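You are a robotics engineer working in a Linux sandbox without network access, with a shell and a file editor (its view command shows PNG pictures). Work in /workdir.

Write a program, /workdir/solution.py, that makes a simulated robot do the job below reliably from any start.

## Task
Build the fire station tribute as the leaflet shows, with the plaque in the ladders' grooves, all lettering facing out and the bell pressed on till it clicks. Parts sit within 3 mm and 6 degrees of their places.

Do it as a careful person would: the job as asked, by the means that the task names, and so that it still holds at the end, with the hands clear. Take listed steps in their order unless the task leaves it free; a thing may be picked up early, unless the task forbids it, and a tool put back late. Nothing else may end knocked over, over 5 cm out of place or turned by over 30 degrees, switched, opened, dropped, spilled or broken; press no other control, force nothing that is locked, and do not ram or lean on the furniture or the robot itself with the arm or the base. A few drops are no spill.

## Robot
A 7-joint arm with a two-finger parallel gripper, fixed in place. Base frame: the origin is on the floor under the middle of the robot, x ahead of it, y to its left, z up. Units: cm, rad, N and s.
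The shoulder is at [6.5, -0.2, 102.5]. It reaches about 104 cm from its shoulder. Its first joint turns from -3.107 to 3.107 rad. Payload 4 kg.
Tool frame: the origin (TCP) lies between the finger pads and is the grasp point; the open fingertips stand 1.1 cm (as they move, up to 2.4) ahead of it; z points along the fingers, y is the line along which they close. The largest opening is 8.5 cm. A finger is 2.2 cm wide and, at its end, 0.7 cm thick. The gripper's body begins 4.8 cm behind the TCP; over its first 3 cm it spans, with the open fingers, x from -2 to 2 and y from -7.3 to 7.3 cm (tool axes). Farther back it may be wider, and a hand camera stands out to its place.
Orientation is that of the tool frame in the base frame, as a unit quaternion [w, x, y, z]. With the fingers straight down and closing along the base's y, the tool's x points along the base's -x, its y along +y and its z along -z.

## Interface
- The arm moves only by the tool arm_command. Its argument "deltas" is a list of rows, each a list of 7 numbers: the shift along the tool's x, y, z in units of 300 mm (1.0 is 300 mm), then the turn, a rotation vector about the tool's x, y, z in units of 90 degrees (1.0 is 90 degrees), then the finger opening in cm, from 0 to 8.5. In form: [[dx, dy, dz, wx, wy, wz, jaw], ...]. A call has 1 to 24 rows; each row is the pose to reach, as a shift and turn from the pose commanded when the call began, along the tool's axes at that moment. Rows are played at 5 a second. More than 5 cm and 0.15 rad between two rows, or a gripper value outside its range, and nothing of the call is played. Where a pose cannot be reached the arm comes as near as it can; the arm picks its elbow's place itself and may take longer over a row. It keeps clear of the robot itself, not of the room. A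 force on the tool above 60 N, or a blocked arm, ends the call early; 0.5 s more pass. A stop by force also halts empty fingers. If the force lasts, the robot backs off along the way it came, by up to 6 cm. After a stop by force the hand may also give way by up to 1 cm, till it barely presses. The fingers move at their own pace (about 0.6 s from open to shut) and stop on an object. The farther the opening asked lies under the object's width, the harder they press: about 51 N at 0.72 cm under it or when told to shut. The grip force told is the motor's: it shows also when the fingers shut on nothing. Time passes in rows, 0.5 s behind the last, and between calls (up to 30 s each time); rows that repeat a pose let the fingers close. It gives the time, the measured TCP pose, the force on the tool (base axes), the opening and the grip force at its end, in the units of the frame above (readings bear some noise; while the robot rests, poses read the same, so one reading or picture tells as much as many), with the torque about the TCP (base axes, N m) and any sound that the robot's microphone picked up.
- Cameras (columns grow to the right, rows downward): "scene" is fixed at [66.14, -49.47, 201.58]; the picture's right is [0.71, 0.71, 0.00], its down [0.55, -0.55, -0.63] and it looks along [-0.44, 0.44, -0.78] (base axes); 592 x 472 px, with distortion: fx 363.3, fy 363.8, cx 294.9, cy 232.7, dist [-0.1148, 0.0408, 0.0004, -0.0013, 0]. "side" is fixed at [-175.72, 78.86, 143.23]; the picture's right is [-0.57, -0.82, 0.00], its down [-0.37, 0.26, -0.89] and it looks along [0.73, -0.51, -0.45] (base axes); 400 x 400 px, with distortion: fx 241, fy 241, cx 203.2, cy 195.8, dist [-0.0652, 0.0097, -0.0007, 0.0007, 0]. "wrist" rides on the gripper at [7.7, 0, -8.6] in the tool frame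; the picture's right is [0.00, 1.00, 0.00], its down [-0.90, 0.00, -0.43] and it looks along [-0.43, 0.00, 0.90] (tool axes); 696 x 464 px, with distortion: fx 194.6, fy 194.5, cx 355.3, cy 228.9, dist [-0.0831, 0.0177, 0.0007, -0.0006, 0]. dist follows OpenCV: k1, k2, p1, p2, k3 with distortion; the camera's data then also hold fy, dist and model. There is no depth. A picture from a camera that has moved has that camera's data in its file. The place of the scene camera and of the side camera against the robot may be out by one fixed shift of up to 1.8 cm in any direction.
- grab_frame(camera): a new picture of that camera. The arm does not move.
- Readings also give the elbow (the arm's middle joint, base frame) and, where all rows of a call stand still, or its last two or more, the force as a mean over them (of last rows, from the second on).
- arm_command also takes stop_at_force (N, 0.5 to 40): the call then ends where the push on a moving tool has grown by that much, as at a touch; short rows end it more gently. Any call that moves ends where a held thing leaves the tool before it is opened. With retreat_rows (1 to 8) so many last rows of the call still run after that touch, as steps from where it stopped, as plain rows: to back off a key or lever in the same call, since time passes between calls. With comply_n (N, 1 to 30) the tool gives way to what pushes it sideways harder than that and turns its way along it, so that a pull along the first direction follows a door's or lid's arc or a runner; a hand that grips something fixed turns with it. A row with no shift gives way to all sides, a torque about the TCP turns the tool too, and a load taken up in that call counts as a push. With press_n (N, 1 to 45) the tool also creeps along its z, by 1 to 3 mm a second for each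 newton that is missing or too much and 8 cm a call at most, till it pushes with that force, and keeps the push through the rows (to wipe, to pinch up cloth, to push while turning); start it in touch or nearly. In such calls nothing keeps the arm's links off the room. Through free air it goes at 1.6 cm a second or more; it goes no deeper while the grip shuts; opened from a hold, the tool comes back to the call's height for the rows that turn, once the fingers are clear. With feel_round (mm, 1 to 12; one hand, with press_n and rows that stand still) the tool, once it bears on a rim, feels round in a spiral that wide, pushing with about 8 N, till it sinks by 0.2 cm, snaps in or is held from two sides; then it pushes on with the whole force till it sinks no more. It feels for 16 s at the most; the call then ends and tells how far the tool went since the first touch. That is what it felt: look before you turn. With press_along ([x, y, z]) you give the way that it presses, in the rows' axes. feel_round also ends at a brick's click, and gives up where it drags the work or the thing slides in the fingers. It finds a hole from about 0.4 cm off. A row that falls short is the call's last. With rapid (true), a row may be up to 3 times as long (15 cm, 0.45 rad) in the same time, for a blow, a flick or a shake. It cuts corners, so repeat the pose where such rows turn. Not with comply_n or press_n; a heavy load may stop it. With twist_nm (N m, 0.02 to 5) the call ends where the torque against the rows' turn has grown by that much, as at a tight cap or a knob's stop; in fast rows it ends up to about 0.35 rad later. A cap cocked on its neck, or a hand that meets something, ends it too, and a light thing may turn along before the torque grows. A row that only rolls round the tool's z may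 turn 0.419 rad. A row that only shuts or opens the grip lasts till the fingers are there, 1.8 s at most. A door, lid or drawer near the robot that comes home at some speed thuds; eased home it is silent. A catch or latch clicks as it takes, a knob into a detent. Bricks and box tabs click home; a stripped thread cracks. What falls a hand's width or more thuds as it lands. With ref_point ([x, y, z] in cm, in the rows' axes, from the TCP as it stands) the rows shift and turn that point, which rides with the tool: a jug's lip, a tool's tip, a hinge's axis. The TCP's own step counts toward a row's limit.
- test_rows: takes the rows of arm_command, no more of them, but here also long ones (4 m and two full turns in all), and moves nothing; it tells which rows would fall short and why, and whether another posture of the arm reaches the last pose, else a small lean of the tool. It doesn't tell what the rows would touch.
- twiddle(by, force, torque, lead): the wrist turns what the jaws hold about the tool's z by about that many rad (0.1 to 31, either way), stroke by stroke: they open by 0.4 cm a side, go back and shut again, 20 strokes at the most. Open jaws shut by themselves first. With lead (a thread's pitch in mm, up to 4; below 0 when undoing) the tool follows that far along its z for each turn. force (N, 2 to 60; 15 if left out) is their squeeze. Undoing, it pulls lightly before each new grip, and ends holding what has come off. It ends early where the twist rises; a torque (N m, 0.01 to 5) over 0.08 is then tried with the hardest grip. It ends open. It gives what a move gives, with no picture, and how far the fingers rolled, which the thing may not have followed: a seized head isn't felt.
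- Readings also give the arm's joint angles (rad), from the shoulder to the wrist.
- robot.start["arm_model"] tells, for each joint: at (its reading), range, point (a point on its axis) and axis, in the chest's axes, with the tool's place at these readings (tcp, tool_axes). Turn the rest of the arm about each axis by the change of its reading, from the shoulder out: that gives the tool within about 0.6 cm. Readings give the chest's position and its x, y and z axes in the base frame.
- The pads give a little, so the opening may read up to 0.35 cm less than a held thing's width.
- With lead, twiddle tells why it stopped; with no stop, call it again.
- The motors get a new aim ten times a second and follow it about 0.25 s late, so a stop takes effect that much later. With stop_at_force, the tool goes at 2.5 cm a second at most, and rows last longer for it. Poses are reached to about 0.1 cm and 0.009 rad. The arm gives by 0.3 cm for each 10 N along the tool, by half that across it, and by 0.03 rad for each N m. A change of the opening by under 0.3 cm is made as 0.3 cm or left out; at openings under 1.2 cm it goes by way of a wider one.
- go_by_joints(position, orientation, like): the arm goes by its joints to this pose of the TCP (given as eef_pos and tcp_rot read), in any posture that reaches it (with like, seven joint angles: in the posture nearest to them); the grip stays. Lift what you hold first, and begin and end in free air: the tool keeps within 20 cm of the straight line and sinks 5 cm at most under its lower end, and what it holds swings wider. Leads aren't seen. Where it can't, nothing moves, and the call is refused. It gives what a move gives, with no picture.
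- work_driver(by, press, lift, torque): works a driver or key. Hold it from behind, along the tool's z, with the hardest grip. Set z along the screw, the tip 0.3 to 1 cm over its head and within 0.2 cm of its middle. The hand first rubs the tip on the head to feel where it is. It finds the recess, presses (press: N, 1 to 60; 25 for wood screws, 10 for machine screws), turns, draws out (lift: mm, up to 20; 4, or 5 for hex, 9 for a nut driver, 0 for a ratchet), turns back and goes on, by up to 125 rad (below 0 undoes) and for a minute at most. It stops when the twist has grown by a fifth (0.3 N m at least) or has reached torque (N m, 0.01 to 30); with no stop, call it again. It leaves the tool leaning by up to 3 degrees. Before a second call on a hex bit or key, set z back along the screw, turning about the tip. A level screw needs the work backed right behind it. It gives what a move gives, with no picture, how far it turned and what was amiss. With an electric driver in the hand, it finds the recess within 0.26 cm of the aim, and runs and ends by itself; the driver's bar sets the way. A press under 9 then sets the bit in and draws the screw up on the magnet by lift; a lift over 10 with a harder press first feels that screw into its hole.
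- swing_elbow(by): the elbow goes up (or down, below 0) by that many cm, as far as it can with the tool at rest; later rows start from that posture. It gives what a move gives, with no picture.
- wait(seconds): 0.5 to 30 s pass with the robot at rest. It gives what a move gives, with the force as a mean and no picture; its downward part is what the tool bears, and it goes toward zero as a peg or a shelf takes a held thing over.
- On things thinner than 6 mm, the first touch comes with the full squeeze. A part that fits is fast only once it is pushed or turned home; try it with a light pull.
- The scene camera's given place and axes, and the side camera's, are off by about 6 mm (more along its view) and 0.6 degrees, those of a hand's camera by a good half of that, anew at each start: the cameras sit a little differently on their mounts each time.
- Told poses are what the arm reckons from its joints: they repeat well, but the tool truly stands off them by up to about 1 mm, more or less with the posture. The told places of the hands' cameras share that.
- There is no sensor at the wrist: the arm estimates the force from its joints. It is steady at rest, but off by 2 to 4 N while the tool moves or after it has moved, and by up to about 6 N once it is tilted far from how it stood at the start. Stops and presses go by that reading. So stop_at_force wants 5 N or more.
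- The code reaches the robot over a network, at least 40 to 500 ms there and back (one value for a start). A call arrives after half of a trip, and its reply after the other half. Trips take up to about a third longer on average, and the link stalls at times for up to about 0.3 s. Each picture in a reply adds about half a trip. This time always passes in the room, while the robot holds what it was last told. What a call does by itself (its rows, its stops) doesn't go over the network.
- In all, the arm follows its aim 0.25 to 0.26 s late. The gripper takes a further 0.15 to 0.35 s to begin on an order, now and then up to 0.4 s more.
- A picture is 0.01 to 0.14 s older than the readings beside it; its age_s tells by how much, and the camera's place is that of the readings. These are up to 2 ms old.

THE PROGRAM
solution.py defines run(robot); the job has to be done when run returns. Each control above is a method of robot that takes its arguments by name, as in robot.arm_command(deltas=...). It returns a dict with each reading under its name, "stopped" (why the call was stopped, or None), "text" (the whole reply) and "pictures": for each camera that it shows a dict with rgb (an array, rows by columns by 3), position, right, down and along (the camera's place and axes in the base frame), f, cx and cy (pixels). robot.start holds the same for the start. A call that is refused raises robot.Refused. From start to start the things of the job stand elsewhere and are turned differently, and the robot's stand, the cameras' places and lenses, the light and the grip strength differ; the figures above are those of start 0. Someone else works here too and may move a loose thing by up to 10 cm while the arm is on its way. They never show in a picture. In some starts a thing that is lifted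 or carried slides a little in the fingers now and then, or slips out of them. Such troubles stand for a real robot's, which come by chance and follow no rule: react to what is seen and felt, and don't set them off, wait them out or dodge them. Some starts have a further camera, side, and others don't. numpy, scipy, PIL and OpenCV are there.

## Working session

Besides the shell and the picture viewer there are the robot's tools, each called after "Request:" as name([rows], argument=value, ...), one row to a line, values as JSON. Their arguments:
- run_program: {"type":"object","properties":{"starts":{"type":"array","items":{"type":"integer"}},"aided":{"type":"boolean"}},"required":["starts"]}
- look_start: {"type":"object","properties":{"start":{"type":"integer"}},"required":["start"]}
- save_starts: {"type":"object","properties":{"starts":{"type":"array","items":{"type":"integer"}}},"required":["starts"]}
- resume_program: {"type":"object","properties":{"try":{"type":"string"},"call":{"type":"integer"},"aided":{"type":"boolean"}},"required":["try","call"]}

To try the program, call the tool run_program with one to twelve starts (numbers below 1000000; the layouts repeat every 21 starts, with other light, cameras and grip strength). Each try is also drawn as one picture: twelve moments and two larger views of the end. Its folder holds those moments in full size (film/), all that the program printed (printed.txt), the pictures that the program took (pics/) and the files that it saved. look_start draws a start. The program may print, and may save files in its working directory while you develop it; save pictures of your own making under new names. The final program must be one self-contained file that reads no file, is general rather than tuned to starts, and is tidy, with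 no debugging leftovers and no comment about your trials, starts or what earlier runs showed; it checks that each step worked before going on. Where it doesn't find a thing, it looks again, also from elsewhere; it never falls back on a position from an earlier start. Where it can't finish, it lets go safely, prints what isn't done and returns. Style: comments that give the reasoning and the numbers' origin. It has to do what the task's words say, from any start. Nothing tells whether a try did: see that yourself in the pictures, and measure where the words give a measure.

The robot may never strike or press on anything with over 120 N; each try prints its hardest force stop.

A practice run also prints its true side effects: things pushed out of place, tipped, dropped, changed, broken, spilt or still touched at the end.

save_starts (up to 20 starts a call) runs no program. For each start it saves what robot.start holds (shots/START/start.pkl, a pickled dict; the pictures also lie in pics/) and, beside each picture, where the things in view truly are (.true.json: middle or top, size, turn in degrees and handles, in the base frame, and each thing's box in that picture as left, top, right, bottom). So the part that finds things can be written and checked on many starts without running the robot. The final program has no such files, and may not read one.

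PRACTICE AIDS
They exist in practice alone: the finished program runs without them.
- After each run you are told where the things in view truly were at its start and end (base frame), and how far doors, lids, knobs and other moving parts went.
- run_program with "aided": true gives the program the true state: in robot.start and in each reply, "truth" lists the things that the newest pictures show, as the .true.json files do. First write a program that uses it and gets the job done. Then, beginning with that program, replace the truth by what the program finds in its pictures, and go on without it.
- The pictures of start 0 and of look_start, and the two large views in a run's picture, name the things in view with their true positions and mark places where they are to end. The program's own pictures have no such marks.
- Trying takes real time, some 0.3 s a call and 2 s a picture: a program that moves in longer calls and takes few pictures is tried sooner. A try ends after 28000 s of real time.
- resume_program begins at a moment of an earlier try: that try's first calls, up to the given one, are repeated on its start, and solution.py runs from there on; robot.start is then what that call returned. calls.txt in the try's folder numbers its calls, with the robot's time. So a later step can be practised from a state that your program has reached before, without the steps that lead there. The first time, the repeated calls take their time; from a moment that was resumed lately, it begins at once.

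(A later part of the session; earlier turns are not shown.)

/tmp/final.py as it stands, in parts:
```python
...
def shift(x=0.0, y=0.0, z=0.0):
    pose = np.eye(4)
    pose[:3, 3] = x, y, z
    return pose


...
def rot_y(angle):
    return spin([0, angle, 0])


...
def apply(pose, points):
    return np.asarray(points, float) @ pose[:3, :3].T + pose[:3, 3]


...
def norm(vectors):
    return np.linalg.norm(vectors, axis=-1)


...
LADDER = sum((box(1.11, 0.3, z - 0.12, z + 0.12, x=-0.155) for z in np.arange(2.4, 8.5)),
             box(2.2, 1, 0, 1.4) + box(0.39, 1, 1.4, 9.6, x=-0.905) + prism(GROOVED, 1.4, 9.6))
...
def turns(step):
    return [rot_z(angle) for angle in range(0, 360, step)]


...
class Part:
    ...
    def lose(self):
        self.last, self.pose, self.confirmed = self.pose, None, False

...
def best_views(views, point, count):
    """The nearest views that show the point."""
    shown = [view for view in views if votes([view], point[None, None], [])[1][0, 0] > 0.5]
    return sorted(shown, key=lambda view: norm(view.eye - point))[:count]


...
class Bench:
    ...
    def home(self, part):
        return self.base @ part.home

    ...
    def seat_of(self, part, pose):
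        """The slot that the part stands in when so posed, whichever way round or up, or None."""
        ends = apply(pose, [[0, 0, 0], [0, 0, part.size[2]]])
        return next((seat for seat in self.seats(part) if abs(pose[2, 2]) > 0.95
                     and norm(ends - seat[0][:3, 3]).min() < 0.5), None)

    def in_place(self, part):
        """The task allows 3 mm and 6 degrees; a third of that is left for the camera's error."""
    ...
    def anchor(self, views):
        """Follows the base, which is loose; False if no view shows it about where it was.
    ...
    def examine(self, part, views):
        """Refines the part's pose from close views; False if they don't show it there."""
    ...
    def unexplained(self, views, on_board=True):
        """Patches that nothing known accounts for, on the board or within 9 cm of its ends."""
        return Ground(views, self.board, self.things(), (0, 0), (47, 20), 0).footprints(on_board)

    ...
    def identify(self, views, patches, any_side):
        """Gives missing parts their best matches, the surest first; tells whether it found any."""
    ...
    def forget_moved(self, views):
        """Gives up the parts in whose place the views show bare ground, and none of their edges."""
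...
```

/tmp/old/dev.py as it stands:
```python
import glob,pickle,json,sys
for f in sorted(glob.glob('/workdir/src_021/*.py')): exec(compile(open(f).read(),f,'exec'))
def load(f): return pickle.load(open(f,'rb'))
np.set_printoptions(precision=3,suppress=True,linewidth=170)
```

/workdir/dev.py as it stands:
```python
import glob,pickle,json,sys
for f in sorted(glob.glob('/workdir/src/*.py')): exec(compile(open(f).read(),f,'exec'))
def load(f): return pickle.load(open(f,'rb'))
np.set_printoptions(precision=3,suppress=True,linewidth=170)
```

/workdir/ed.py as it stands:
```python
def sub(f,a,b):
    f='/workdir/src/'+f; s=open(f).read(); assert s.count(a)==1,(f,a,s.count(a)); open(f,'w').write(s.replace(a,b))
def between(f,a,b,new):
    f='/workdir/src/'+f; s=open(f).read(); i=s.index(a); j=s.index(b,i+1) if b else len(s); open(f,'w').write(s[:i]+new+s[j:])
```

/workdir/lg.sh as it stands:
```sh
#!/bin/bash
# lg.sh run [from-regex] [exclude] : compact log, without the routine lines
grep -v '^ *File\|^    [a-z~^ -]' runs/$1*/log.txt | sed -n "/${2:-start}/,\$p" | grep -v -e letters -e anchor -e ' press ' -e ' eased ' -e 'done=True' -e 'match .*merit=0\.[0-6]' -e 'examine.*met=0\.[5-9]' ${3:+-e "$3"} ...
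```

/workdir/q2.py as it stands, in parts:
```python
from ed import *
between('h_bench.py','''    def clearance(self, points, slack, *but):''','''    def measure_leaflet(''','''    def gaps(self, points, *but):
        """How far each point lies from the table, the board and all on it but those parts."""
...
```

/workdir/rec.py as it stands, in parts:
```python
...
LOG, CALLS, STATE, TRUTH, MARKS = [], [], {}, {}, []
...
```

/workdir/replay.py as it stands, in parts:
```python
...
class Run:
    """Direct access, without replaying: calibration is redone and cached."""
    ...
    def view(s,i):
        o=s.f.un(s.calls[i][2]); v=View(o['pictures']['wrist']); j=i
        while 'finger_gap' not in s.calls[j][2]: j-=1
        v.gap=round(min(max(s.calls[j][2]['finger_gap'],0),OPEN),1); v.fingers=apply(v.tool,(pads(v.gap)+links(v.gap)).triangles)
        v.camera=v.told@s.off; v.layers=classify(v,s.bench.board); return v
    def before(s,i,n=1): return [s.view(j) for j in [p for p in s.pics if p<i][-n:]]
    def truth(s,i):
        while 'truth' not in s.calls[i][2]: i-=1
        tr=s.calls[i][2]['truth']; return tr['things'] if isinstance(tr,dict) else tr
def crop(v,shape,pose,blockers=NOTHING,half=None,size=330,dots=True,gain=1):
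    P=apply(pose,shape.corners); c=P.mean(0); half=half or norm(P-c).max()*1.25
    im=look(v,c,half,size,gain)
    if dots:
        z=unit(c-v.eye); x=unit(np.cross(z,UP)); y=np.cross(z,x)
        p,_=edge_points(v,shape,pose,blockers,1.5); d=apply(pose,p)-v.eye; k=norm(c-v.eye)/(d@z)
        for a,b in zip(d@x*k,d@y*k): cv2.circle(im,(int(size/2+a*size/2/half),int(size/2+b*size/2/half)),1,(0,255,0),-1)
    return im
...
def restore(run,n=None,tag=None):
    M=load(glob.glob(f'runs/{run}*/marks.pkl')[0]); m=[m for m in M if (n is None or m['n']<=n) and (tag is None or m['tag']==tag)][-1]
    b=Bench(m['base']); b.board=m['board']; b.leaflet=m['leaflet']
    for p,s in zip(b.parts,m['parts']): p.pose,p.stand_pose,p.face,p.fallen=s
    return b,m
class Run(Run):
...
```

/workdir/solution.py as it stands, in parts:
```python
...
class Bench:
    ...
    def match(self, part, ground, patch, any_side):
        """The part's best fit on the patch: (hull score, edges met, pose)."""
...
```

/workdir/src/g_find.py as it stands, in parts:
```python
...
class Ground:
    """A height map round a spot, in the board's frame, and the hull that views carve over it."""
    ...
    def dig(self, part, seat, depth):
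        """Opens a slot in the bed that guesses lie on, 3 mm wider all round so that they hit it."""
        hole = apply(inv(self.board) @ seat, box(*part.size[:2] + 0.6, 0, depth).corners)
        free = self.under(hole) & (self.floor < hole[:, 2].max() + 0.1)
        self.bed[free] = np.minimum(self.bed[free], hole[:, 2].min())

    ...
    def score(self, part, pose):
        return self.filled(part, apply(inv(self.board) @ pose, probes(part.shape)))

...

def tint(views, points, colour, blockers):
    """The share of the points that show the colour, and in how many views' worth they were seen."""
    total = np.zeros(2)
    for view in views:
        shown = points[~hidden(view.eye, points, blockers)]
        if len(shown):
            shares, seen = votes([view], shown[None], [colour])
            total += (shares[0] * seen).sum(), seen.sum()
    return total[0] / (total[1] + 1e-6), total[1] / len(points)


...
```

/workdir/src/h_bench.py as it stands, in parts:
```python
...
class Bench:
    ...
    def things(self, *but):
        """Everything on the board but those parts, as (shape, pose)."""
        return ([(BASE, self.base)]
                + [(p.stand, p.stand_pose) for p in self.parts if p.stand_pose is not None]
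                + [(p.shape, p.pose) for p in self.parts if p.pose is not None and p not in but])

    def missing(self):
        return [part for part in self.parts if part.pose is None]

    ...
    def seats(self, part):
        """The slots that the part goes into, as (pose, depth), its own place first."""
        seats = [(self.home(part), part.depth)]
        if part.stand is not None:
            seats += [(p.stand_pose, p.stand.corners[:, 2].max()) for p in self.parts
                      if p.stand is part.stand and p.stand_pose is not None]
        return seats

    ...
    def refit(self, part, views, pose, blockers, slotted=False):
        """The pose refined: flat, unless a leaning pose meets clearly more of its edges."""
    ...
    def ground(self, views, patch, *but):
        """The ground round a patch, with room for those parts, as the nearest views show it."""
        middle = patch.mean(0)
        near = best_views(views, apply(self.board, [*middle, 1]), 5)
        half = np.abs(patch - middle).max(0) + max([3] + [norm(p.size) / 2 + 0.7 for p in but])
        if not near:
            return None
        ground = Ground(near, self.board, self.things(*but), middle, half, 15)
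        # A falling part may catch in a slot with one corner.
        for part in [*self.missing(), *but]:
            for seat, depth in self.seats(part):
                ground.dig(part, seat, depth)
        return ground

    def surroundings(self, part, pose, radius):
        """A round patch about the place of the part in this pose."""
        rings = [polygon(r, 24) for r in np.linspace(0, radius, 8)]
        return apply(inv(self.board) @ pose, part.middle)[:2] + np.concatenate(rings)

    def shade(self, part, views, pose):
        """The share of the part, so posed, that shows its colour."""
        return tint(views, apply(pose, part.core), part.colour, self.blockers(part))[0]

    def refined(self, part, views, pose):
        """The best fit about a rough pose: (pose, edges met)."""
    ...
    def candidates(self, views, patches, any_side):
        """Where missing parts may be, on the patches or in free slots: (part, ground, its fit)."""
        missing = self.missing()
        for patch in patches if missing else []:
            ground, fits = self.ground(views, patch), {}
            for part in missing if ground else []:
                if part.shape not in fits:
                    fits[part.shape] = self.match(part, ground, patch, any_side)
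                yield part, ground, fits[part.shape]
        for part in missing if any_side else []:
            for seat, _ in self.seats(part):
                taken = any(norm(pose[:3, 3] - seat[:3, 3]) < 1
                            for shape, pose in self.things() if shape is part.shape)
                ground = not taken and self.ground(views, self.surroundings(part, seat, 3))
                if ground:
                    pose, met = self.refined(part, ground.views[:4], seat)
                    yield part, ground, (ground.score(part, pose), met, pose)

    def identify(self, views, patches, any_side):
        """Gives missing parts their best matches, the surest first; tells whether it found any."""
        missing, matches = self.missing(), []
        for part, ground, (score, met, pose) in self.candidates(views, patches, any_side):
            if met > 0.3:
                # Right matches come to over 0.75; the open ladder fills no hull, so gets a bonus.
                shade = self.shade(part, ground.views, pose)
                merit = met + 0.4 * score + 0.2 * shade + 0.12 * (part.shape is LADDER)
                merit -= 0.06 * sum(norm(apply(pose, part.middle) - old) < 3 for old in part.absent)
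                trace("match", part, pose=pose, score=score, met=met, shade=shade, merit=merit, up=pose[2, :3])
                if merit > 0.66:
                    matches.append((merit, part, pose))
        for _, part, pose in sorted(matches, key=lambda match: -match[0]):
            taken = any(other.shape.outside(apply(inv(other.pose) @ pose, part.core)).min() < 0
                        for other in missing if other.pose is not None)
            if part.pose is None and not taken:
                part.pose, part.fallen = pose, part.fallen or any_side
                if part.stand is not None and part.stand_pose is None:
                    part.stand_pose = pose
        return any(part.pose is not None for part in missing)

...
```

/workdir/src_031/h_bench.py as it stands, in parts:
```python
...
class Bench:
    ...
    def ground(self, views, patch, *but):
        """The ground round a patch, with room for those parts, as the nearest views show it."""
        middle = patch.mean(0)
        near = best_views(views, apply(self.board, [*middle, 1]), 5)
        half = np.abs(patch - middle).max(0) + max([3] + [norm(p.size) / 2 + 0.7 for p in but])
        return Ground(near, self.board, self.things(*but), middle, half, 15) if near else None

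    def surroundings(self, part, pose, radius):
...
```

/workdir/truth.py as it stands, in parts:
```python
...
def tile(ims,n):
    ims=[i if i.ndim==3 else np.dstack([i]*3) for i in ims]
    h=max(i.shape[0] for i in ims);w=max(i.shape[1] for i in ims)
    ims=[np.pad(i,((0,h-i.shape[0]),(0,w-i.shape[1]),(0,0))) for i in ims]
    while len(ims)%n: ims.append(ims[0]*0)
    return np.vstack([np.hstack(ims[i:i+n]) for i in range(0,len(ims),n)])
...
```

Request:
run_program(starts=[201,206,207,208,209,210], aided=true)

```text
start 201: the program ran to its end; ended at 1286 s after 577 calls; force stops 0; side effects: none; picture: runs/032_start201/film.png
truly, at the start (base frame, cm): black name plate middle [33.8, 62.8, 76.4], turned -45.0 degrees; gold name plate middle [23.9, 52.9, 76.4], turned -45.0 degrees; white name plate middle [28.8, 57.8, 76.4], turned -45.0 degrees; gold number two block middle [23.1, 46.3, 75.6], turned -144.0 degrees; gold number four block middle [69.9, 20.6, 75.6], turned -171.0 degrees; grooved model ladder middle [64.9, 37.3, 79.7], turned -45.0 degrees; grooved model ladder middle [70.2, 32.0, 79.7], turned -45.0 degrees; finished plaque middle [61.4, 28.1, 78.6], turned -45.0 degrees; red top beam middle [54.0, 14.3, 75.9], turned 143.0 degrees; yellow model hydrant middle [36.7, 52.6, 77.6], turned -134.0 degrees; gold model bell middle [38.7, 33.9, 76.3], turned -129.0 degrees; blue project board middle [46.2, 43.3, 75.1], turned -45.0 degrees; large red hexagon base middle [49.0, 46.2, 76.4], turned -45.0 degrees
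truly, at the end (base frame, cm): black name plate middle [41.7, 48.2, 76.9], turned -105.0 degrees; gold name plate middle [43.6, 40.8, 76.9], turned -45.0 degrees; white name plate middle [50.9, 38.9, 76.9], turned 15.0 degrees; gold number two block middle [44.9, 44.4, 78.2], turned -44.0 degrees; gold number four block middle [47.1, 42.1, 78.2], turned -44.0 degrees; grooved model ladder middle [52.9, 44.5, 81.3], turned 135.0 degrees; grooved model ladder middle [47.4, 50.1, 81.3], turned -45.0 degrees; finished plaque middle [50.1, 47.3, 81.6], turned -45.0 degrees; red top beam middle [50.2, 47.4, 86.5], turned -45.0 degrees; yellow model hydrant middle [44.1, 48.7, 80.0], turned -164.0 degrees; gold model bell middle [50.2, 47.4, 88.3], turned -160.0 degrees; large red hexagon base middle [49.0, 46.2, 76.4], turned -45.0 degrees; blue project board middle [46.2, 43.3, 75.1], turned -45.0 degrees; leaflet middle [66.9, 65.0, 87.3], turned -46.0 degrees
The tribute is built.
cpu 185 {'lost': 1, 'dropped': 1, 'doubt': 1, 'plan': 15}

start 206: the program ran to its end; ended at 1163 s after 483 calls; force stops 0; side effects: none; picture: runs/032_start206/film.png
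truly, at the start (base frame, cm): black name plate middle [26.7, 62.8, 76.4], turned -45.0 degrees; gold name plate middle [16.8, 52.9, 76.4], turned -45.0 degrees; white name plate middle [21.8, 57.8, 76.4], turned -45.0 degrees; gold number two block middle [26.2, 37.9, 75.6], turned 96.0 degrees; gold number four block middle [18.5, 42.7, 75.6], turned 26.0 degrees; grooved model ladder middle [57.8, 37.3, 79.7], turned -45.0 degrees; grooved model ladder middle [63.1, 32.0, 79.7], turned -45.0 degrees; finished plaque middle [54.3, 28.2, 78.6], turned -45.0 degrees; red top beam middle [50.3, 34.2, 75.9], turned -139.0 degrees; yellow model hydrant middle [22.4, 61.7, 77.6], turned -41.0 degrees; gold model bell middle [33.9, 30.2, 76.3], turned 57.0 degrees; blue project board middle [39.1, 43.4, 75.1], turned -45.0 degrees; large red hexagon base middle [41.9, 46.2, 76.4], turned -45.0 degrees
truly, at the end (base frame, cm): black name plate middle [34.6, 48.1, 76.9], turned -105.0 degrees; gold name plate middle [36.6, 40.8, 76.9], turned -45.0 degrees; white name plate middle [43.9, 38.9, 76.9], turned 15.0 degrees; gold number two block middle [37.8, 44.3, 78.2], turned -45.0 degrees; gold number four block middle [40.1, 42.0, 78.2], turned -45.0 degrees; grooved model ladder middle [40.3, 50.1, 81.3], turned -45.0 degrees; grooved model ladder middle [45.8, 44.6, 81.3], turned 135.0 degrees; finished plaque middle [43.0, 47.3, 81.6], turned -45.0 degrees; red top beam middle [43.1, 47.3, 86.5], turned -45.0 degrees; yellow model hydrant middle [36.8, 48.5, 80.0], turned -46.0 degrees; gold model bell middle [43.1, 47.3, 88.3], turned 78.0 degrees; large red hexagon base middle [41.9, 46.2, 76.4], turned -45.0 degrees; blue project board middle [39.1, 43.4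, 75.1], turned -45.0 degrees; leaflet middle [64.8, 61.4, 87.3], turned -46.0 degrees
truly, parts that move: brown kit box inner wall turns from 90 (shut) to 0 (open) degrees: -0 at the start, -0 to -0 on the way, -0 at the end; brown kit box left front ear turns from 90 (shut) to 0 (open) degrees: -0 at the start, -0 to -0 on the way, -0 at the end; brown kit box wall top turns from 90 (shut) to 0 (open) degrees: -0 at the start, -0 to -0 on the way, -0 at the end
The tribute is built.
cpu 170 {'dropped': 1, 'feel': 1, 'plan': 13}

start 207: the program ran to its end; ended at 1983 s after 828 calls; force stops 0; side effects: none; picture: runs/032_start207/film.png
truly, at the start (base frame, cm): black name plate middle [33.8, 62.8, 76.4], turned -45.0 degrees; gold name plate middle [23.9, 52.9, 76.4], turned -45.0 degrees; white name plate middle [28.8, 57.8, 76.4], turned -45.0 degrees; gold number two block middle [27.3, 70.1, 75.6], turned 81.0 degrees; gold number four block middle [75.9, 33.1, 75.6], turned -109.0 degrees; grooved model ladder middle [64.9, 37.3, 79.7], turned -45.0 degrees; grooved model ladder middle [70.2, 32.0, 79.7], turned -45.0 degrees; finished plaque middle [61.4, 28.2, 78.6], turned -45.0 degrees; red top beam middle [37.3, 31.6, 75.9], turned 106.0 degrees; yellow model hydrant middle [14.8, 53.9, 77.6], turned 157.0 degrees; gold model bell middle [65.2, 22.8, 76.3], turned -68.0 degrees
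truly, at the end (base frame, cm): black name plate middle [41.6, 48.1, 76.9], turned -105.0 degrees; gold name plate middle [43.7, 40.8, 76.9], turned -45.0 degrees; white name plate middle [51.0, 38.9, 76.9], turned 15.0 degrees; gold number two block middle [44.9, 44.4, 78.2], turned -45.0 degrees; gold number four block middle [47.2, 42.1, 78.2], turned -45.0 degrees; grooved model ladder middle [47.4, 50.1, 81.3], turned -45.0 degrees; grooved model ladder middle [52.9, 44.6, 81.3], turned 135.0 degrees; finished plaque middle [50.1, 47.3, 81.6], turned -45.0 degrees; red top beam middle [50.1, 47.4, 86.5], turned 135.0 degrees; yellow model hydrant middle [44.1, 48.6, 80.0], turned 76.0 degrees; gold model bell middle [50.1, 47.4, 88.3], turned -6.0 degrees; large red hexagon base middle [49.0, 46.2, 76.4], turned -45.0 degrees; blue project board middle [46.2, 43.4, 75.1], turned -45.0 degrees; leaflet middle [71.4, 59.5, 87.3], turned -48.0 degrees
The tribute is built.
cpu 401 {'dropped': 5, 'square': 1, 'plan': 22}

start 208: the program ran to its end; ended at 1734 s after 613 calls; force stops 0; side effects: none; picture: runs/032_start208/film.png
truly, at the start (base frame, cm): black name plate middle [40.9, 55.7, 76.4], turned -45.0 degrees; gold name plate middle [31.0, 45.8, 76.4], turned -45.0 degrees; white name plate middle [35.9, 50.8, 76.4], turned -45.0 degrees; gold number two block middle [33.0, 61.3, 75.6], turned 70.0 degrees; gold number four block middle [76.1, 17.3, 75.6], turned 136.0 degrees; grooved model ladder middle [72.0, 30.3, 79.7], turned -45.0 degrees; grooved model ladder middle [77.3, 25.0, 79.7], turned -45.0 degrees; finished plaque middle [68.4, 21.1, 78.6], turned -45.0 degrees; red top beam middle [26.7, 40.6,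 75.9], turned -60.0 degrees; yellow model hydrant middle [40.5, 46.6, 77.6], turned -173.0 degrees; gold model bell middle [44.2, 30.9, 76.3], turned -79.0 degrees; blue project board middle [53.2, 36.3, 75.1], turned -45.0 degrees
truly, at the end (base frame, cm): black name plate middle [48.7, 41.1, 76.9], turned -105.0 degrees; gold name plate middle [50.7, 33.7, 76.9], turned -45.0 degrees; white name plate middle [58.0, 31.8, 76.9], turned 15.0 degrees; gold number two block middle [52.0, 37.3, 78.2], turned -45.0 degrees; gold number four block middle [54.2, 34.9, 78.2], turned -45.0 degrees; grooved model ladder middle [60.0, 37.5, 81.3], turned 135.0 degrees; grooved model ladder middle [54.5, 43.0, 81.3], turned -45.0 degrees; finished plaque middle [57.2, 40.2, 81.6], turned -45.0 degrees; red top beam middle [57.2, 40.3, 86.5], turned 135.0 degrees; yellow model hydrant middle [51.1, 41.7, 80.0], turned -165.0 degrees; gold model bell middle [57.2, 40.3, 88.3], turned -77.0 degrees; large red hexagon base middle [56.1, 39.1, 76.4], turned -45.0 degrees; blue project board middle [53.2, 36.3, 75.1], turned -45.0 degrees; leaflet middle [75.2, 58.2, 87.3], turned -35.0 degrees
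The tribute is built.
cpu 288 {'lost': 2, 'dropped': 1, 'square': 1, 'plan': 16}

start 209: the program ran to its end; ended at 1372 s after 594 calls; force stops 0; side effects: none; picture: runs/032_start209/film.png
truly, at the start (base frame, cm): black name plate middle [73.4, -9.1, 76.4], turned -135.0 degrees; gold name plate middle [63.5, 0.8, 76.4], turned -135.0 degrees; white name plate middle [68.4, -4.1, 76.4], turned -135.0 degrees; gold number two block middle [53.9, -11.2, 75.6], turned 141.0 degrees; gold number four block middle [44.6, -50.7, 75.6], turned 74.0 degrees; grooved model ladder middle [47.9, -40.2, 79.7], turned -135.0 degrees; grooved model ladder middle [42.6, -45.5, 79.7], turned -135.0 degrees; finished plaque middle [38.7, -36.6, 78.6], turned -135.0 degrees; red top beam middle [48.2, -8.5, 75.9], turned 55.0 degrees; yellow model hydrant middle [76.5, 1.0, 77.6], turned 175.0 degrees; gold model bell middle [39.8, -53.4, 76.3], turned -91.0 degrees; large red hexagon base middle [56.8, -24.3, 76.4], turned -135.0 degrees; blue project board middle [54.0, -21.4, 75.1], turned -135.0 degrees
truly, at the end (base frame, cm): black name plate middle [58.7, -17.0, 76.9], turned 165.0 degrees; gold name plate middle [51.5, -18.9, 76.9], turned -135.0 degrees; white name plate middle [49.5, -26.3, 76.9], turned -75.0 degrees; gold number two block middle [55.0, -20.2, 78.2], turned -135.0 degrees; gold number four block middle [52.7, -22.4, 78.2], turned -135.0 degrees; grooved model ladder middle [60.7, -22.6, 81.3], turned -135.0 degrees; grooved model ladder middle [55.2, -28.2, 81.3], turned 45.0 degrees; finished plaque middle [57.9, -25.5, 81.6], turned -135.0 degrees; red top beam middle [58.0, -25.4, 86.5], turned 45.0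 degrees; yellow model hydrant middle [59.4, -19.3, 80.0], turned 106.0 degrees; gold model bell middle [58.0, -25.4, 88.3], turned -83.0 degrees; large red hexagon base middle [56.8, -24.3, 76.4], turned -135.0 degrees; blue project board middle [54.0, -21.4, 75.1], turned -135.0 degrees; leaflet middle [74.7, -45.0, 87.3], turned -124.0 degrees
truly, parts that move: brown kit box inner wall turns from 90 (shut) to 0 (open) degrees: -0 at the start, -0 to -0 on the way, -0 at the end; brown kit box left front ear turns from 90 (shut) to 0 (open) degrees: -0 at the start, -0 to -0 on the way, -0 at the end
The tribute is built.
cpu 216 {'dropped': 1, 'feel': 1, 'missed': 1, 'plan': 16}

start 210: the program ran to its end; ended at 1022 s after 377 calls; force stops 0; side effects: none; picture: runs/032_start210/film.png
truly, at the start (base frame, cm): black name plate middle [33.8, 62.8, 76.4], turned -45.0 degrees; gold name plate middle [23.9, 52.9, 76.4], turned -45.0 degrees; white name plate middle [28.8, 57.8, 76.4], turned -45.0 degrees; gold number two block middle [15.6, 53.2, 75.6], turned -94.0 degrees; gold number four block middle [62.8, 21.1, 75.6], turned 107.0 degrees; grooved model ladder middle [64.9, 37.3, 79.7], turned -45.0 degrees; grooved model ladder middle [70.2, 32.0, 79.7], turned -45.0 degrees; finished plaque middle [61.4, 28.1, 78.6], turned -45.0 degrees; red top beam middle [52.3, 16.1, 75.9], turned -50.0 degrees; yellow model hydrant middle [34.3, 67.0, 77.6], turned 33.0 degrees; gold model bell middle [35.3, 38.7, 76.3], turned 127.0 degrees; blue project board middle [46.2, 43.3, 75.1], turned -45.0 degrees; large red hexagon base middle [49.0, 46.2, 76.4], turned -45.0 degrees
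truly, at the end (base frame, cm): black name plate middle [41.7, 48.2, 76.9], turned -105.0 degrees; gold name plate middle [43.7, 40.8, 76.9], turned -45.0 degrees; white name plate middle [51.0, 38.9, 76.9], turned 15.0 degrees; gold number two block middle [44.9, 44.4, 78.2], turned -45.0 degrees; gold number four block middle [47.2, 42.0, 78.2], turned -45.0 degrees; grooved model ladder middle [47.2, 50.3, 81.4], turned -45.0 degrees; grooved model ladder middle [50.8, 46.5, 80.6], turned 137.0 degrees; finished plaque middle [61.4, 28.1, 78.6], turned -45.0 degrees; red top beam middle [52.3, 16.1, 75.9], turned -50.0 degrees; yellow model hydrant middle [44.2, 48.5, 80.0], turned 74.0 degrees; gold model bell middle [35.3, 38.7, 76.3], turned 127.0 degrees; blue project board middle [46.2, 43.3, 75.1], turned -45.0 degrees; large red hexagon base middle [49.0, 46.2, 76.4], turned -45.0 degrees
Stopped: can't find the right ladder. Not done, or not checked: black name plate, gold name plate, white name plate, digit 2, digit 4, hydrant, left ladder, right ladder, plaque, beam, bell.
cpu 454 {'STUCK': 1, 'lost': 5, 'dropped': 1, 'plan': 8}
```

```bash
cd /workdir && W=170 ./lg.sh 032_start210 'right ladder.*plan' | head -40; for s in 201 206 207 208 209; do echo "== $s"; W=150 ./lg.sh 032_start$s 'right ladder.*sabotage' | head -7; done
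```

```text
 232 right ladder plan w=1 tip=[.17 0 7.61] lean=[8, 8] to=final up=[0 0 1.]
 236 right ladder before err[.06 .04 -.05] yaw0 tilt0 met=.61 w=1 kind=grip lean=7.79
 239 right ladder grip gap=.99 width=1
 242 right ladder sabotage share=.95 z=91.05
 244 right ladder dropped z=16.2
 265 right ladder match err[1.08 -3.51 .99] yaw-178 tilt52 score=.58 met=.33 shade=.64 merit=.81 up=[-.64 .47 .61]
 269 right ladder examine met=.23 shade=.52
 269 right ladder lost lost=['right ladder']
 288 right ladder match err[-.68 -4.53 1.81] yaw126 tilt4 score=.52 met=.35 shade=.5 merit=.78 up=[.8 .52 .28]
 292 right ladder examine met=.25 shade=.36
 292 right ladder lost lost=['right ladder']
 311 right ladder lost lost=['right ladder']
 330 right ladder match err[-2.2 .72 3.42] yaw145 tilt4 score=.46 met=.37 shade=.42 merit=.76 up=[.56 .59 .58]
 335 right ladder examine met=.32 shade=.45
 335 right ladder lost lost=['right ladder']
 354 right ladder match err[-2.86 1.19 -1.38] yaw-70 tilt52 score=.47 met=.38 shade=.43 merit=.77 up=[.98 .22 .04]
 358 right ladder examine met=.27 shade=.58
 358 right ladder lost lost=['right ladder']
 377 STUCK why=Traceback (most recent call last):
<run_path>.Stuck: can't find the right ladder

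== 201
 244 right ladder sabotage share=.92 z=91.11
 246 right ladder dropped z=16.25
 296 right ladder lost lost=['right ladder']
 315 right ladder match err[-.04 .11 -.07] yaw-0 tilt90 score=.54 met=.6 shade=.92 merit=1.12 up=[.32 .95 0 ]
 320 right ladder seen err[.02 .01 -.01] yaw0 tilt90 off=[.43 .9 0 ] done=False
 320 right ladder plan w=2.2 tip=[0 .05 8.81] lean=[29, 15] to=board up=[0 1. 0]
 324 right ladder before err[.04 .04 -.04] yaw-0 tilt90 met=.71 w=2.2 kind=grip lean=29.43
== 206
 263 right ladder sabotage share=.93 z=91.13
 265 right ladder dropped z=16.31
 286 right ladder match err[.17 -.12 -.09] yaw0 tilt0 score=.26 met=.46 shade=.54 merit=.79 up=[0 0 1.]
 290 right ladder seen err[.1 -.02 -.09] yaw0 tilt0 off=[0 0 1.] done=False
 290 right ladder plan w=1 tip=[0 0 7.6] lean=[0, 0] to=board up=[0 0 1.]
 295 right ladder before err[.03 -.02 -.09] yaw0 tilt0 met=.57 w=1 kind=grip lean=.14
 298 right ladder grip gap=1.0 width=1
== 207
 410 right ladder sabotage share=.94 z=91.1
 412 right ladder dropped z=16.2
 433 right ladder match err[0 -.02 .29] yaw-8 tilt81 score=.59 met=.43 shade=.73 merit=.94 up=[.71 .68 -.16]
 438 right ladder seen err[.01 .14 .08] yaw-1 tilt81 off=[.28 -.95 .16] done=False
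 438 right ladder plan w=2.2 tip=[0 .35 8.19] lean=[52, 52] to=board up=[.28 -.95 .16]
 443 right ladder before err[0 .09 .11] yaw-1 tilt81 met=.66 w=2.2 kind=grip lean=52.21
 446 right ladder grip gap=2.24 width=2.2
== 208
 293 right ladder sabotage share=.96 z=91.17
 295 right ladder dropped z=16.33
 316 right ladder match err[-.44 -1.28 .86] yaw-54 tilt52 score=.52 met=.39 shade=.59 merit=.84 up=[-.6 -.51 .62]
 320 right ladder examine met=.28 shade=.47
 320 right ladder lost lost=['right ladder']
 339 right ladder match err[0 -.79 .69] yaw-30 tilt52 score=.54 met=.31 shade=.75 merit=.74 up=[-.77 -.24 .59]
 343 right ladder examine met=.35 shade=.62
== 209
 271 right ladder sabotage share=.94 z=91.16
 273 right ladder dropped z=16.27
 294 right ladder match err[.86 .5 0 ] yaw173 tilt0 score=.33 met=.36 shade=.41 merit=.7 up=[0 0 1.]
 298 right ladder examine met=.41 shade=.56
 298 right ladder seen err[-1.37 .67 0 ] yaw-71 tilt0 off=[0 0 -1.] done=False
 298 right ladder plan w=1 tip=[0 0 7.] lean=[0, 0] to=board up=[0 0 -1.]
 302 right ladder before err[-1.33 .67 0 ] yaw-72 tilt0 met=.33 w=1 kind=grip lean=.23
```

```bash
cd /workdir && cp src_031/g_find.py src/g_find.py && python - <<'E'
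from ed import *
sub('h_bench.py','''        if not near:
            return None
        ground = Ground(near, self.board, self.things(*but), middle, half, 15)
        # A falling part may catch in a slot with one corner.
        for part in [*self.missing(), *but]:
            for seat, depth in self.seats(part):
                ground.dig(part, seat, depth)
        return ground
''','''        return Ground(near, self.board, self.things(*but), middle, half, 15) if near else None
''')
between('h_bench.py','''            for seat, _ in self.seats(part):
                taken''','    def identify','''            for seat, depth in self.seats(part):
                taken = any(norm(pose[:3, 3] - seat[:3, 3]) < 1
                            for shape, pose in self.things() if shape is part.shape)
                ground = not taken and self.ground(views, self.surroundings(part, seat, 3), part)
                if ground:
                    near, blockers = ground.views[:4], self.blockers()
                    fits = [self.refined(part, near, seat)]
                    if part.shape is LADDER:
                        fits.append(max((self.refit(part, near, pose, blockers)
                                         for pose in tipped(seat, depth)), key=lambda f: f[1]))
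                    for pose, met in fits:
                        yield part, ground, (ground.score(part, pose), met, pose)

''')
sub('g_find.py','''def tint(views''','''def tipped(seat, depth):
    """The poses in which a ladder hangs in a slot by one corner, held up by a neighbour.

    Its side bears on one end of the 2.27 cm long rim, and its underside on the other.
    """
    return [seat @ turn @ shift(2.27 / 2, 0, depth) @ rot_y(angle)
            @ shift(-1.1, 0, -2.27 * np.sin(np.radians(angle)))
            for turn, angle in product(turns(180), range(20, 80, 5))]


def tint(views''')
E
diff -r src_031 src; 
export OMP_NUM_THREADS=1 OPENBLAS_NUM_THREADS=1
(python t22.py src 0/2 031_start201 032_start210 032_start208 > /tmp/a2.txt 2>&1 &  python t22.py src 1/2 031_start201 032_start210 032_start208 > /tmp/b2.txt 2>&1; wait); sort /tmp/a2.txt /tmp/b2.txt
```

```text
diff -r src_031/g_find.py src/g_find.py
169a170,179
> def tipped(seat, depth):
>     """The poses in which a ladder hangs in a slot by one corner, held up by a neighbour.
> 
>     Its side bears on one end of the 2.27 cm long rim, and its underside on the other.
>     """
>     return [seat @ turn @ shift(2.27 / 2, 0, depth) @ rot_y(angle)
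>             @ shift(-1.1, 0, -2.27 * np.sin(np.radians(angle)))
>             for turn, angle in product(turns(180), range(20, 80, 5))]
> 
> 
diff -r src_031/h_bench.py src/h_bench.py
137c137,138
<         # The slots aren't cut out of the shapes, so what may lie in one is left out.
---
>         # The slots aren't cut out of the shapes, so a point is no deeper in than it is from a slot.
>         sunk = -self.gaps(points, part)
141,142c142,143
<                 points = points[(other.shape.outside(local) > 0.15) | (local[:, 2] > depth)]
<         return 0.15 * afloat + 0.45 * ramp(-self.gaps(points, part).min(initial=0), 0.25, 0.55)
---
>                 sunk = np.minimum(sunk, np.maximum(other.shape.outside(local), local[:, 2] - depth))
>         return 0.15 * afloat + 0.45 * ramp(sunk.max(), 0.25, 0.55)
274c275
<             for seat, _ in self.seats(part):
---
>             for seat, depth in self.seats(part):
277c278
<                 ground = not taken and self.ground(views, self.surroundings(part, seat, 3))
---
>                 ground = not taken and self.ground(views, self.surroundings(part, seat, 3), part)
279,280c280,286
<                     pose, met = self.refined(part, ground.views[:4], seat)
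<                     yield part, ground, (ground.score(part, pose), met, pose)
---
>                     near, blockers = ground.views[:4], self.blockers()
>                     fits = [self.refined(part, near, seat)]
>                     if part.shape is LADDER:
>                         fits.append(max((self.refit(part, near, pose, blockers)
>                                          for pose in tipped(seat, depth)), key=lambda f: f[1]))
>                     for pose, met in fits:
>                         yield part, ground, (ground.score(part, pose), met, pose)
031_start201 261 right ladder: e=0.18 tilt 49/50 | 24s
031_start201 286 right ladder: e=0.13 tilt 50/50 | 42s
031_start201 309 right ladder: e=0.12 tilt 50/50 | 31s
031_start201 328 right ladder: e=0.05 tilt 49/50 | 34s
031_start201 347 right ladder: e=0.25 tilt 50/50 | 35s
031_start201 370 right ladder: e=0.14 tilt 50/50 | 43s
031_start201 75 gold name plate: e=0.13 tilt 0/0 | 2s
032_start208 295 right ladder: e=0.12 tilt 52/52 | 31s
032_start208 320 right ladder: e=0.15 tilt 52/52 | 39s
032_start208 343 right ladder: e=1.49 tilt 128/52 | 31s
032_start210 244 right ladder: e=0.09 tilt 52/52 | 24s
032_start210 269 right ladder: e=0.09 tilt 52/52 | 25s
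032_start210 292 right ladder: e=0.06 tilt 52/52 | 33s
032_start210 311 right ladder: e=0.05 tilt 51/52 | 34s
032_start210 335 right ladder: e=0.06 tilt 52/52 | 39s
032_start210 358 right ladder: e=0.11 tilt 52/52 | 37s
```

```bash
cd /workdir && export OMP_NUM_THREADS=1 OPENBLAS_NUM_THREADS=1
(python t22.py src 0/2 > /tmp/a2.txt 2>&1 &  python t22.py src 1/2 > /tmp/b2.txt 2>&1; wait); wc -l /tmp/a2.txt /tmp/b2.txt
```

```text
Still running in the background as job /tmp/bash_jobs.1000/cc5c6ec4694f (pid 13384).
```

```bash
cd /workdir && python - <<'E'
import re
def rd(*fs): return {tuple(l.split()[:2]):l.strip() for f in fs for l in open(f) if re.match(r'\d{3}_start',l)}
A=rd('/tmp/a.txt'); B=rd('/tmp/a2.txt','/tmp/b2.txt')
def good(l):
    es=[float(x) for x in re.findall(r'e=([\d.]+)',l)]
    return 'NONE' not in l and 'ERR' not in l and 'no truth' not in l and all(e<.6 for e in es)
both=sorted(set(A)&set(B))
print(len(A),len(B),'common',len(both),'old',sum(good(A[k]) for k in both),'new',sum(good(B[k]) for k in both))
for k in sorted(B):
    a,b=A.get(k),B[k]
    if a is None: print('new case',b[:110])
    elif a.split('|')[0]!=b.split('|')[0]: print(a[:110]); print('   ->',' '.join(b.split()[2:])[:110])
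E
python fin.py solution.py && cp solution.py final_v2.txt && python -c "import solution"
```

```text
113 123 common 113 old 103 new 103
025_start57 903 right ladder: e=1.12 tilt 0/0 | 17s
   -> right ladder: e=1.27 tilt 37/0 | 27s
026_start67 209 hydrant: e=0.35 tilt 70/69 | 7s
   -> hydrant: e=0.33 tilt 68/69 | 6s
031_start201 261 right ladder: e=0.45 tilt 118/50 | 31s
   -> right ladder: e=0.18 tilt 49/50 | 19s
new case 032_start201 246 right ladder: NONE | 64s
new case 032_start206 265 right ladder: e=0.97 tilt nan/0 | 82s
new case 032_start207 171 digit 4: e=0.10 tilt nan/180 | 7s
new case 032_start207 277 digit 4: e=0.09 tilt 0/0 | 12s
new case 032_start207 412 right ladder: e=0.43 tilt 99/81 | 86s
new case 032_start207 561 right ladder: e=0.14 tilt 0/0 | 40s
new case 032_start207 684 beam: e=0.19 tilt nan/0 | 6s
new case 032_start208 295 right ladder: e=0.12 tilt 52/52 | 27s
new case 032_start209 273 right ladder: e=0.97 tilt nan/0 | 82s
new case 032_start210 244 right ladder: e=0.09 tilt 52/52 | 23s
unused def run
2257 lines
```

```bash
cd /workdir && cat > t25.py <<'E'
from replay import *
run,n,close=sys.argv[1],int(sys.argv[2]),int(sys.argv[3])
r=Run(run); b,m=restore(run,n); r.bench=b
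part=b.parts[7]
if part.pose is not None: part.lose()
if part.last is None: part.last=m['aim']@m['grasp']
idx=[p for p in r.pics if p>=n][:9]; views=[r.view(i) for i in idx]
TRUTH['now']=sum([r.truth(i) for i in idx],[])
print(run,[t for t in r.truth(close-1) if 'ladder' in t['name']], 'home',apply(b.home(part),part.middle))
b.anchor(best_views(views,b.base[:3,3],2)); b.forget_moved(views)
del LOG[:]
for on in (True,False):
    if b.missing(): b.identify(views,b.unexplained(views,on),True)
b.identify(views,[b.surroundings(p,p.last,6) for p in b.missing() if p.last is not None],True)
for l in LOG:
    if 'match' in l: print('  ',' '.join(l.split()[1:])[:150])
print('chosen',part.centre,part.pose[:3,2],'seat',b.seat_of(part,part.pose) is not None)
vs=r.before(close,2); b.anchor(vs); del LOG[:]
ok=b.examine(part,vs); print('examine',ok,LOG[-1],part.centre,part.pose[:3,2],'in place',b.in_place(part))
cv2.imwrite(f'pics/tmp_{run}.png',tile([crop(v,part.shape,part.pose,b.blockers(part),size=400,dots=d) for d in (False,True) for v in vs],4))
E
export OMP_NUM_THREADS=1 OPENBLAS_NUM_THREADS=1
(python t25.py 032_start206 265 290 > /tmp/c.txt 2>&1 & python t25.py 032_start209 273 298 > /tmp/d.txt 2>&1; wait); cat /tmp/c.txt /tmp/d.txt; python -c "
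import cv2,numpy as np
cv2.imwrite('pics/tmp.png',np.vstack([cv2.imread(f'pics/tmp_032_start{s}.png') for s in (206,209)]))"
```

```text
032_start206 [{'name': 'grooved model ladder', 'centre': [40.3, 50.0, 81.3], 'size': [2.2, 1.0, 9.6], 'yaw': -45.0, 'tilt': 0, 'foot_top_z': [76.5, 86.1]}, {'name': 'grooved model ladder', 'centre': [47.0, 43.5, 82.7], 'size': [2.2, 1.0, 9.6], 'yaw': 123.0, 'tilt': 0, 'foot_top_z': [77.9, 87.5]}] home [45.9  44.44 81.21]
   right ladder match err[ 8.65 -4.16 -4.16] yaw18 tilt0 score=0.12 met=0.3 shade=0.48 merit=0.57 up=[-0.82 0. 0.58]
   right ladder match err[ 8.65 -4.16 -4.16] yaw18 tilt0 score=0.12 met=0.3 shade=0.48 merit=0.57 up=[-0.82 0. 0.58]
   right ladder match err[ 0.51 -0.83 -0.09] yaw1 tilt0 score=0.26 met=0.35 shade=0.45 merit=0.66 up=[ 0. -0. 1.]
   right ladder match err[ 8.65 -4.16 -4.16] yaw18 tilt0 score=0.12 met=0.3 shade=0.48 merit=0.57 up=[-0.82 0. 0.58]
chosen [47.51 42.67 82.61] [ 0. -0.  1.] seat False
examine True    0 right ladder examine  met=0.43 shade=0.65 [46.61 42.07 82.61] [ 0.  0. -1.] in place False
032_start209 [{'name': 'grooved model ladder', 'centre': [60.7, -22.6, 81.3], 'size': [2.2, 1.0, 9.6], 'yaw': -135.0, 'tilt': 0, 'foot_top_z': [76.5, 86.1]}, {'name': 'grooved model ladder', 'centre': [54.4, -29.3, 82.7], 'size': [2.2, 1.0, 9.6], 'yaw': 34.0, 'tilt': 0, 'foot_top_z': [77.9, 87.5]}] home [ 55.38 -28.19  81.3 ]
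   right ladder match err[-0.11 0.1 -0.77] yaw-175 tilt0 score=0.2 met=0.3 shade=0.46 merit=0.6 up=[-0.32 -0.01 0.95]
   right ladder match err[-0.11 0.1 -0.77] yaw-175 tilt0 score=0.2 met=0.3 shade=0.46 merit=0.6 up=[-0.32 -0.01 0.95]
   right ladder match err[ 0.84 0.49 -0. ] yaw173 tilt0 score=0.33 met=0.36 shade=0.42 merit=0.7 up=[0. 0. 1.]
   right ladder match err[-0.11 0.1 -0.77] yaw-175 tilt0 score=0.2 met=0.3 shade=0.46 merit=0.6 up=[-0.32 -0.01 0.95]
chosen [ 55.24 -28.81  82.7 ] [0. 0. 1.] seat False
examine True    0 right ladder examine  met=0.41 shade=0.62 [ 55.67 -30.4   82.7 ] [ 0.  0. -1.] in place False
```

View /workdir/pics/tmp.png

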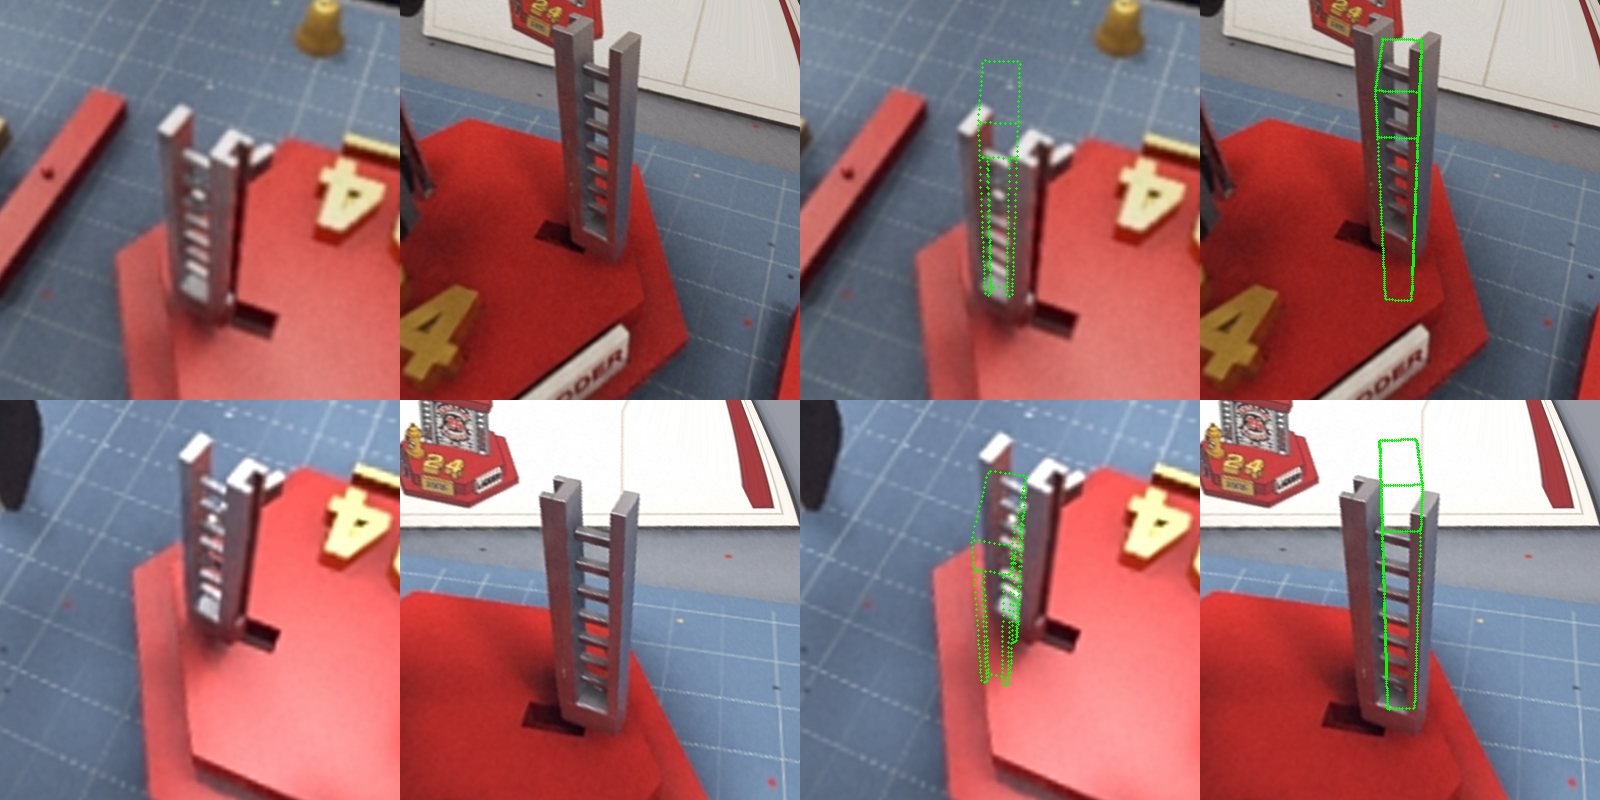

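```bash
cd /workdir && cmp solution.py final_v2.txt && grep -c -i -E "truth|trace|sabotage|pickle|open\(" solution.py; ls -d runs/*_start3[01][0-9] 2>/dev/null
```

```text
0
```

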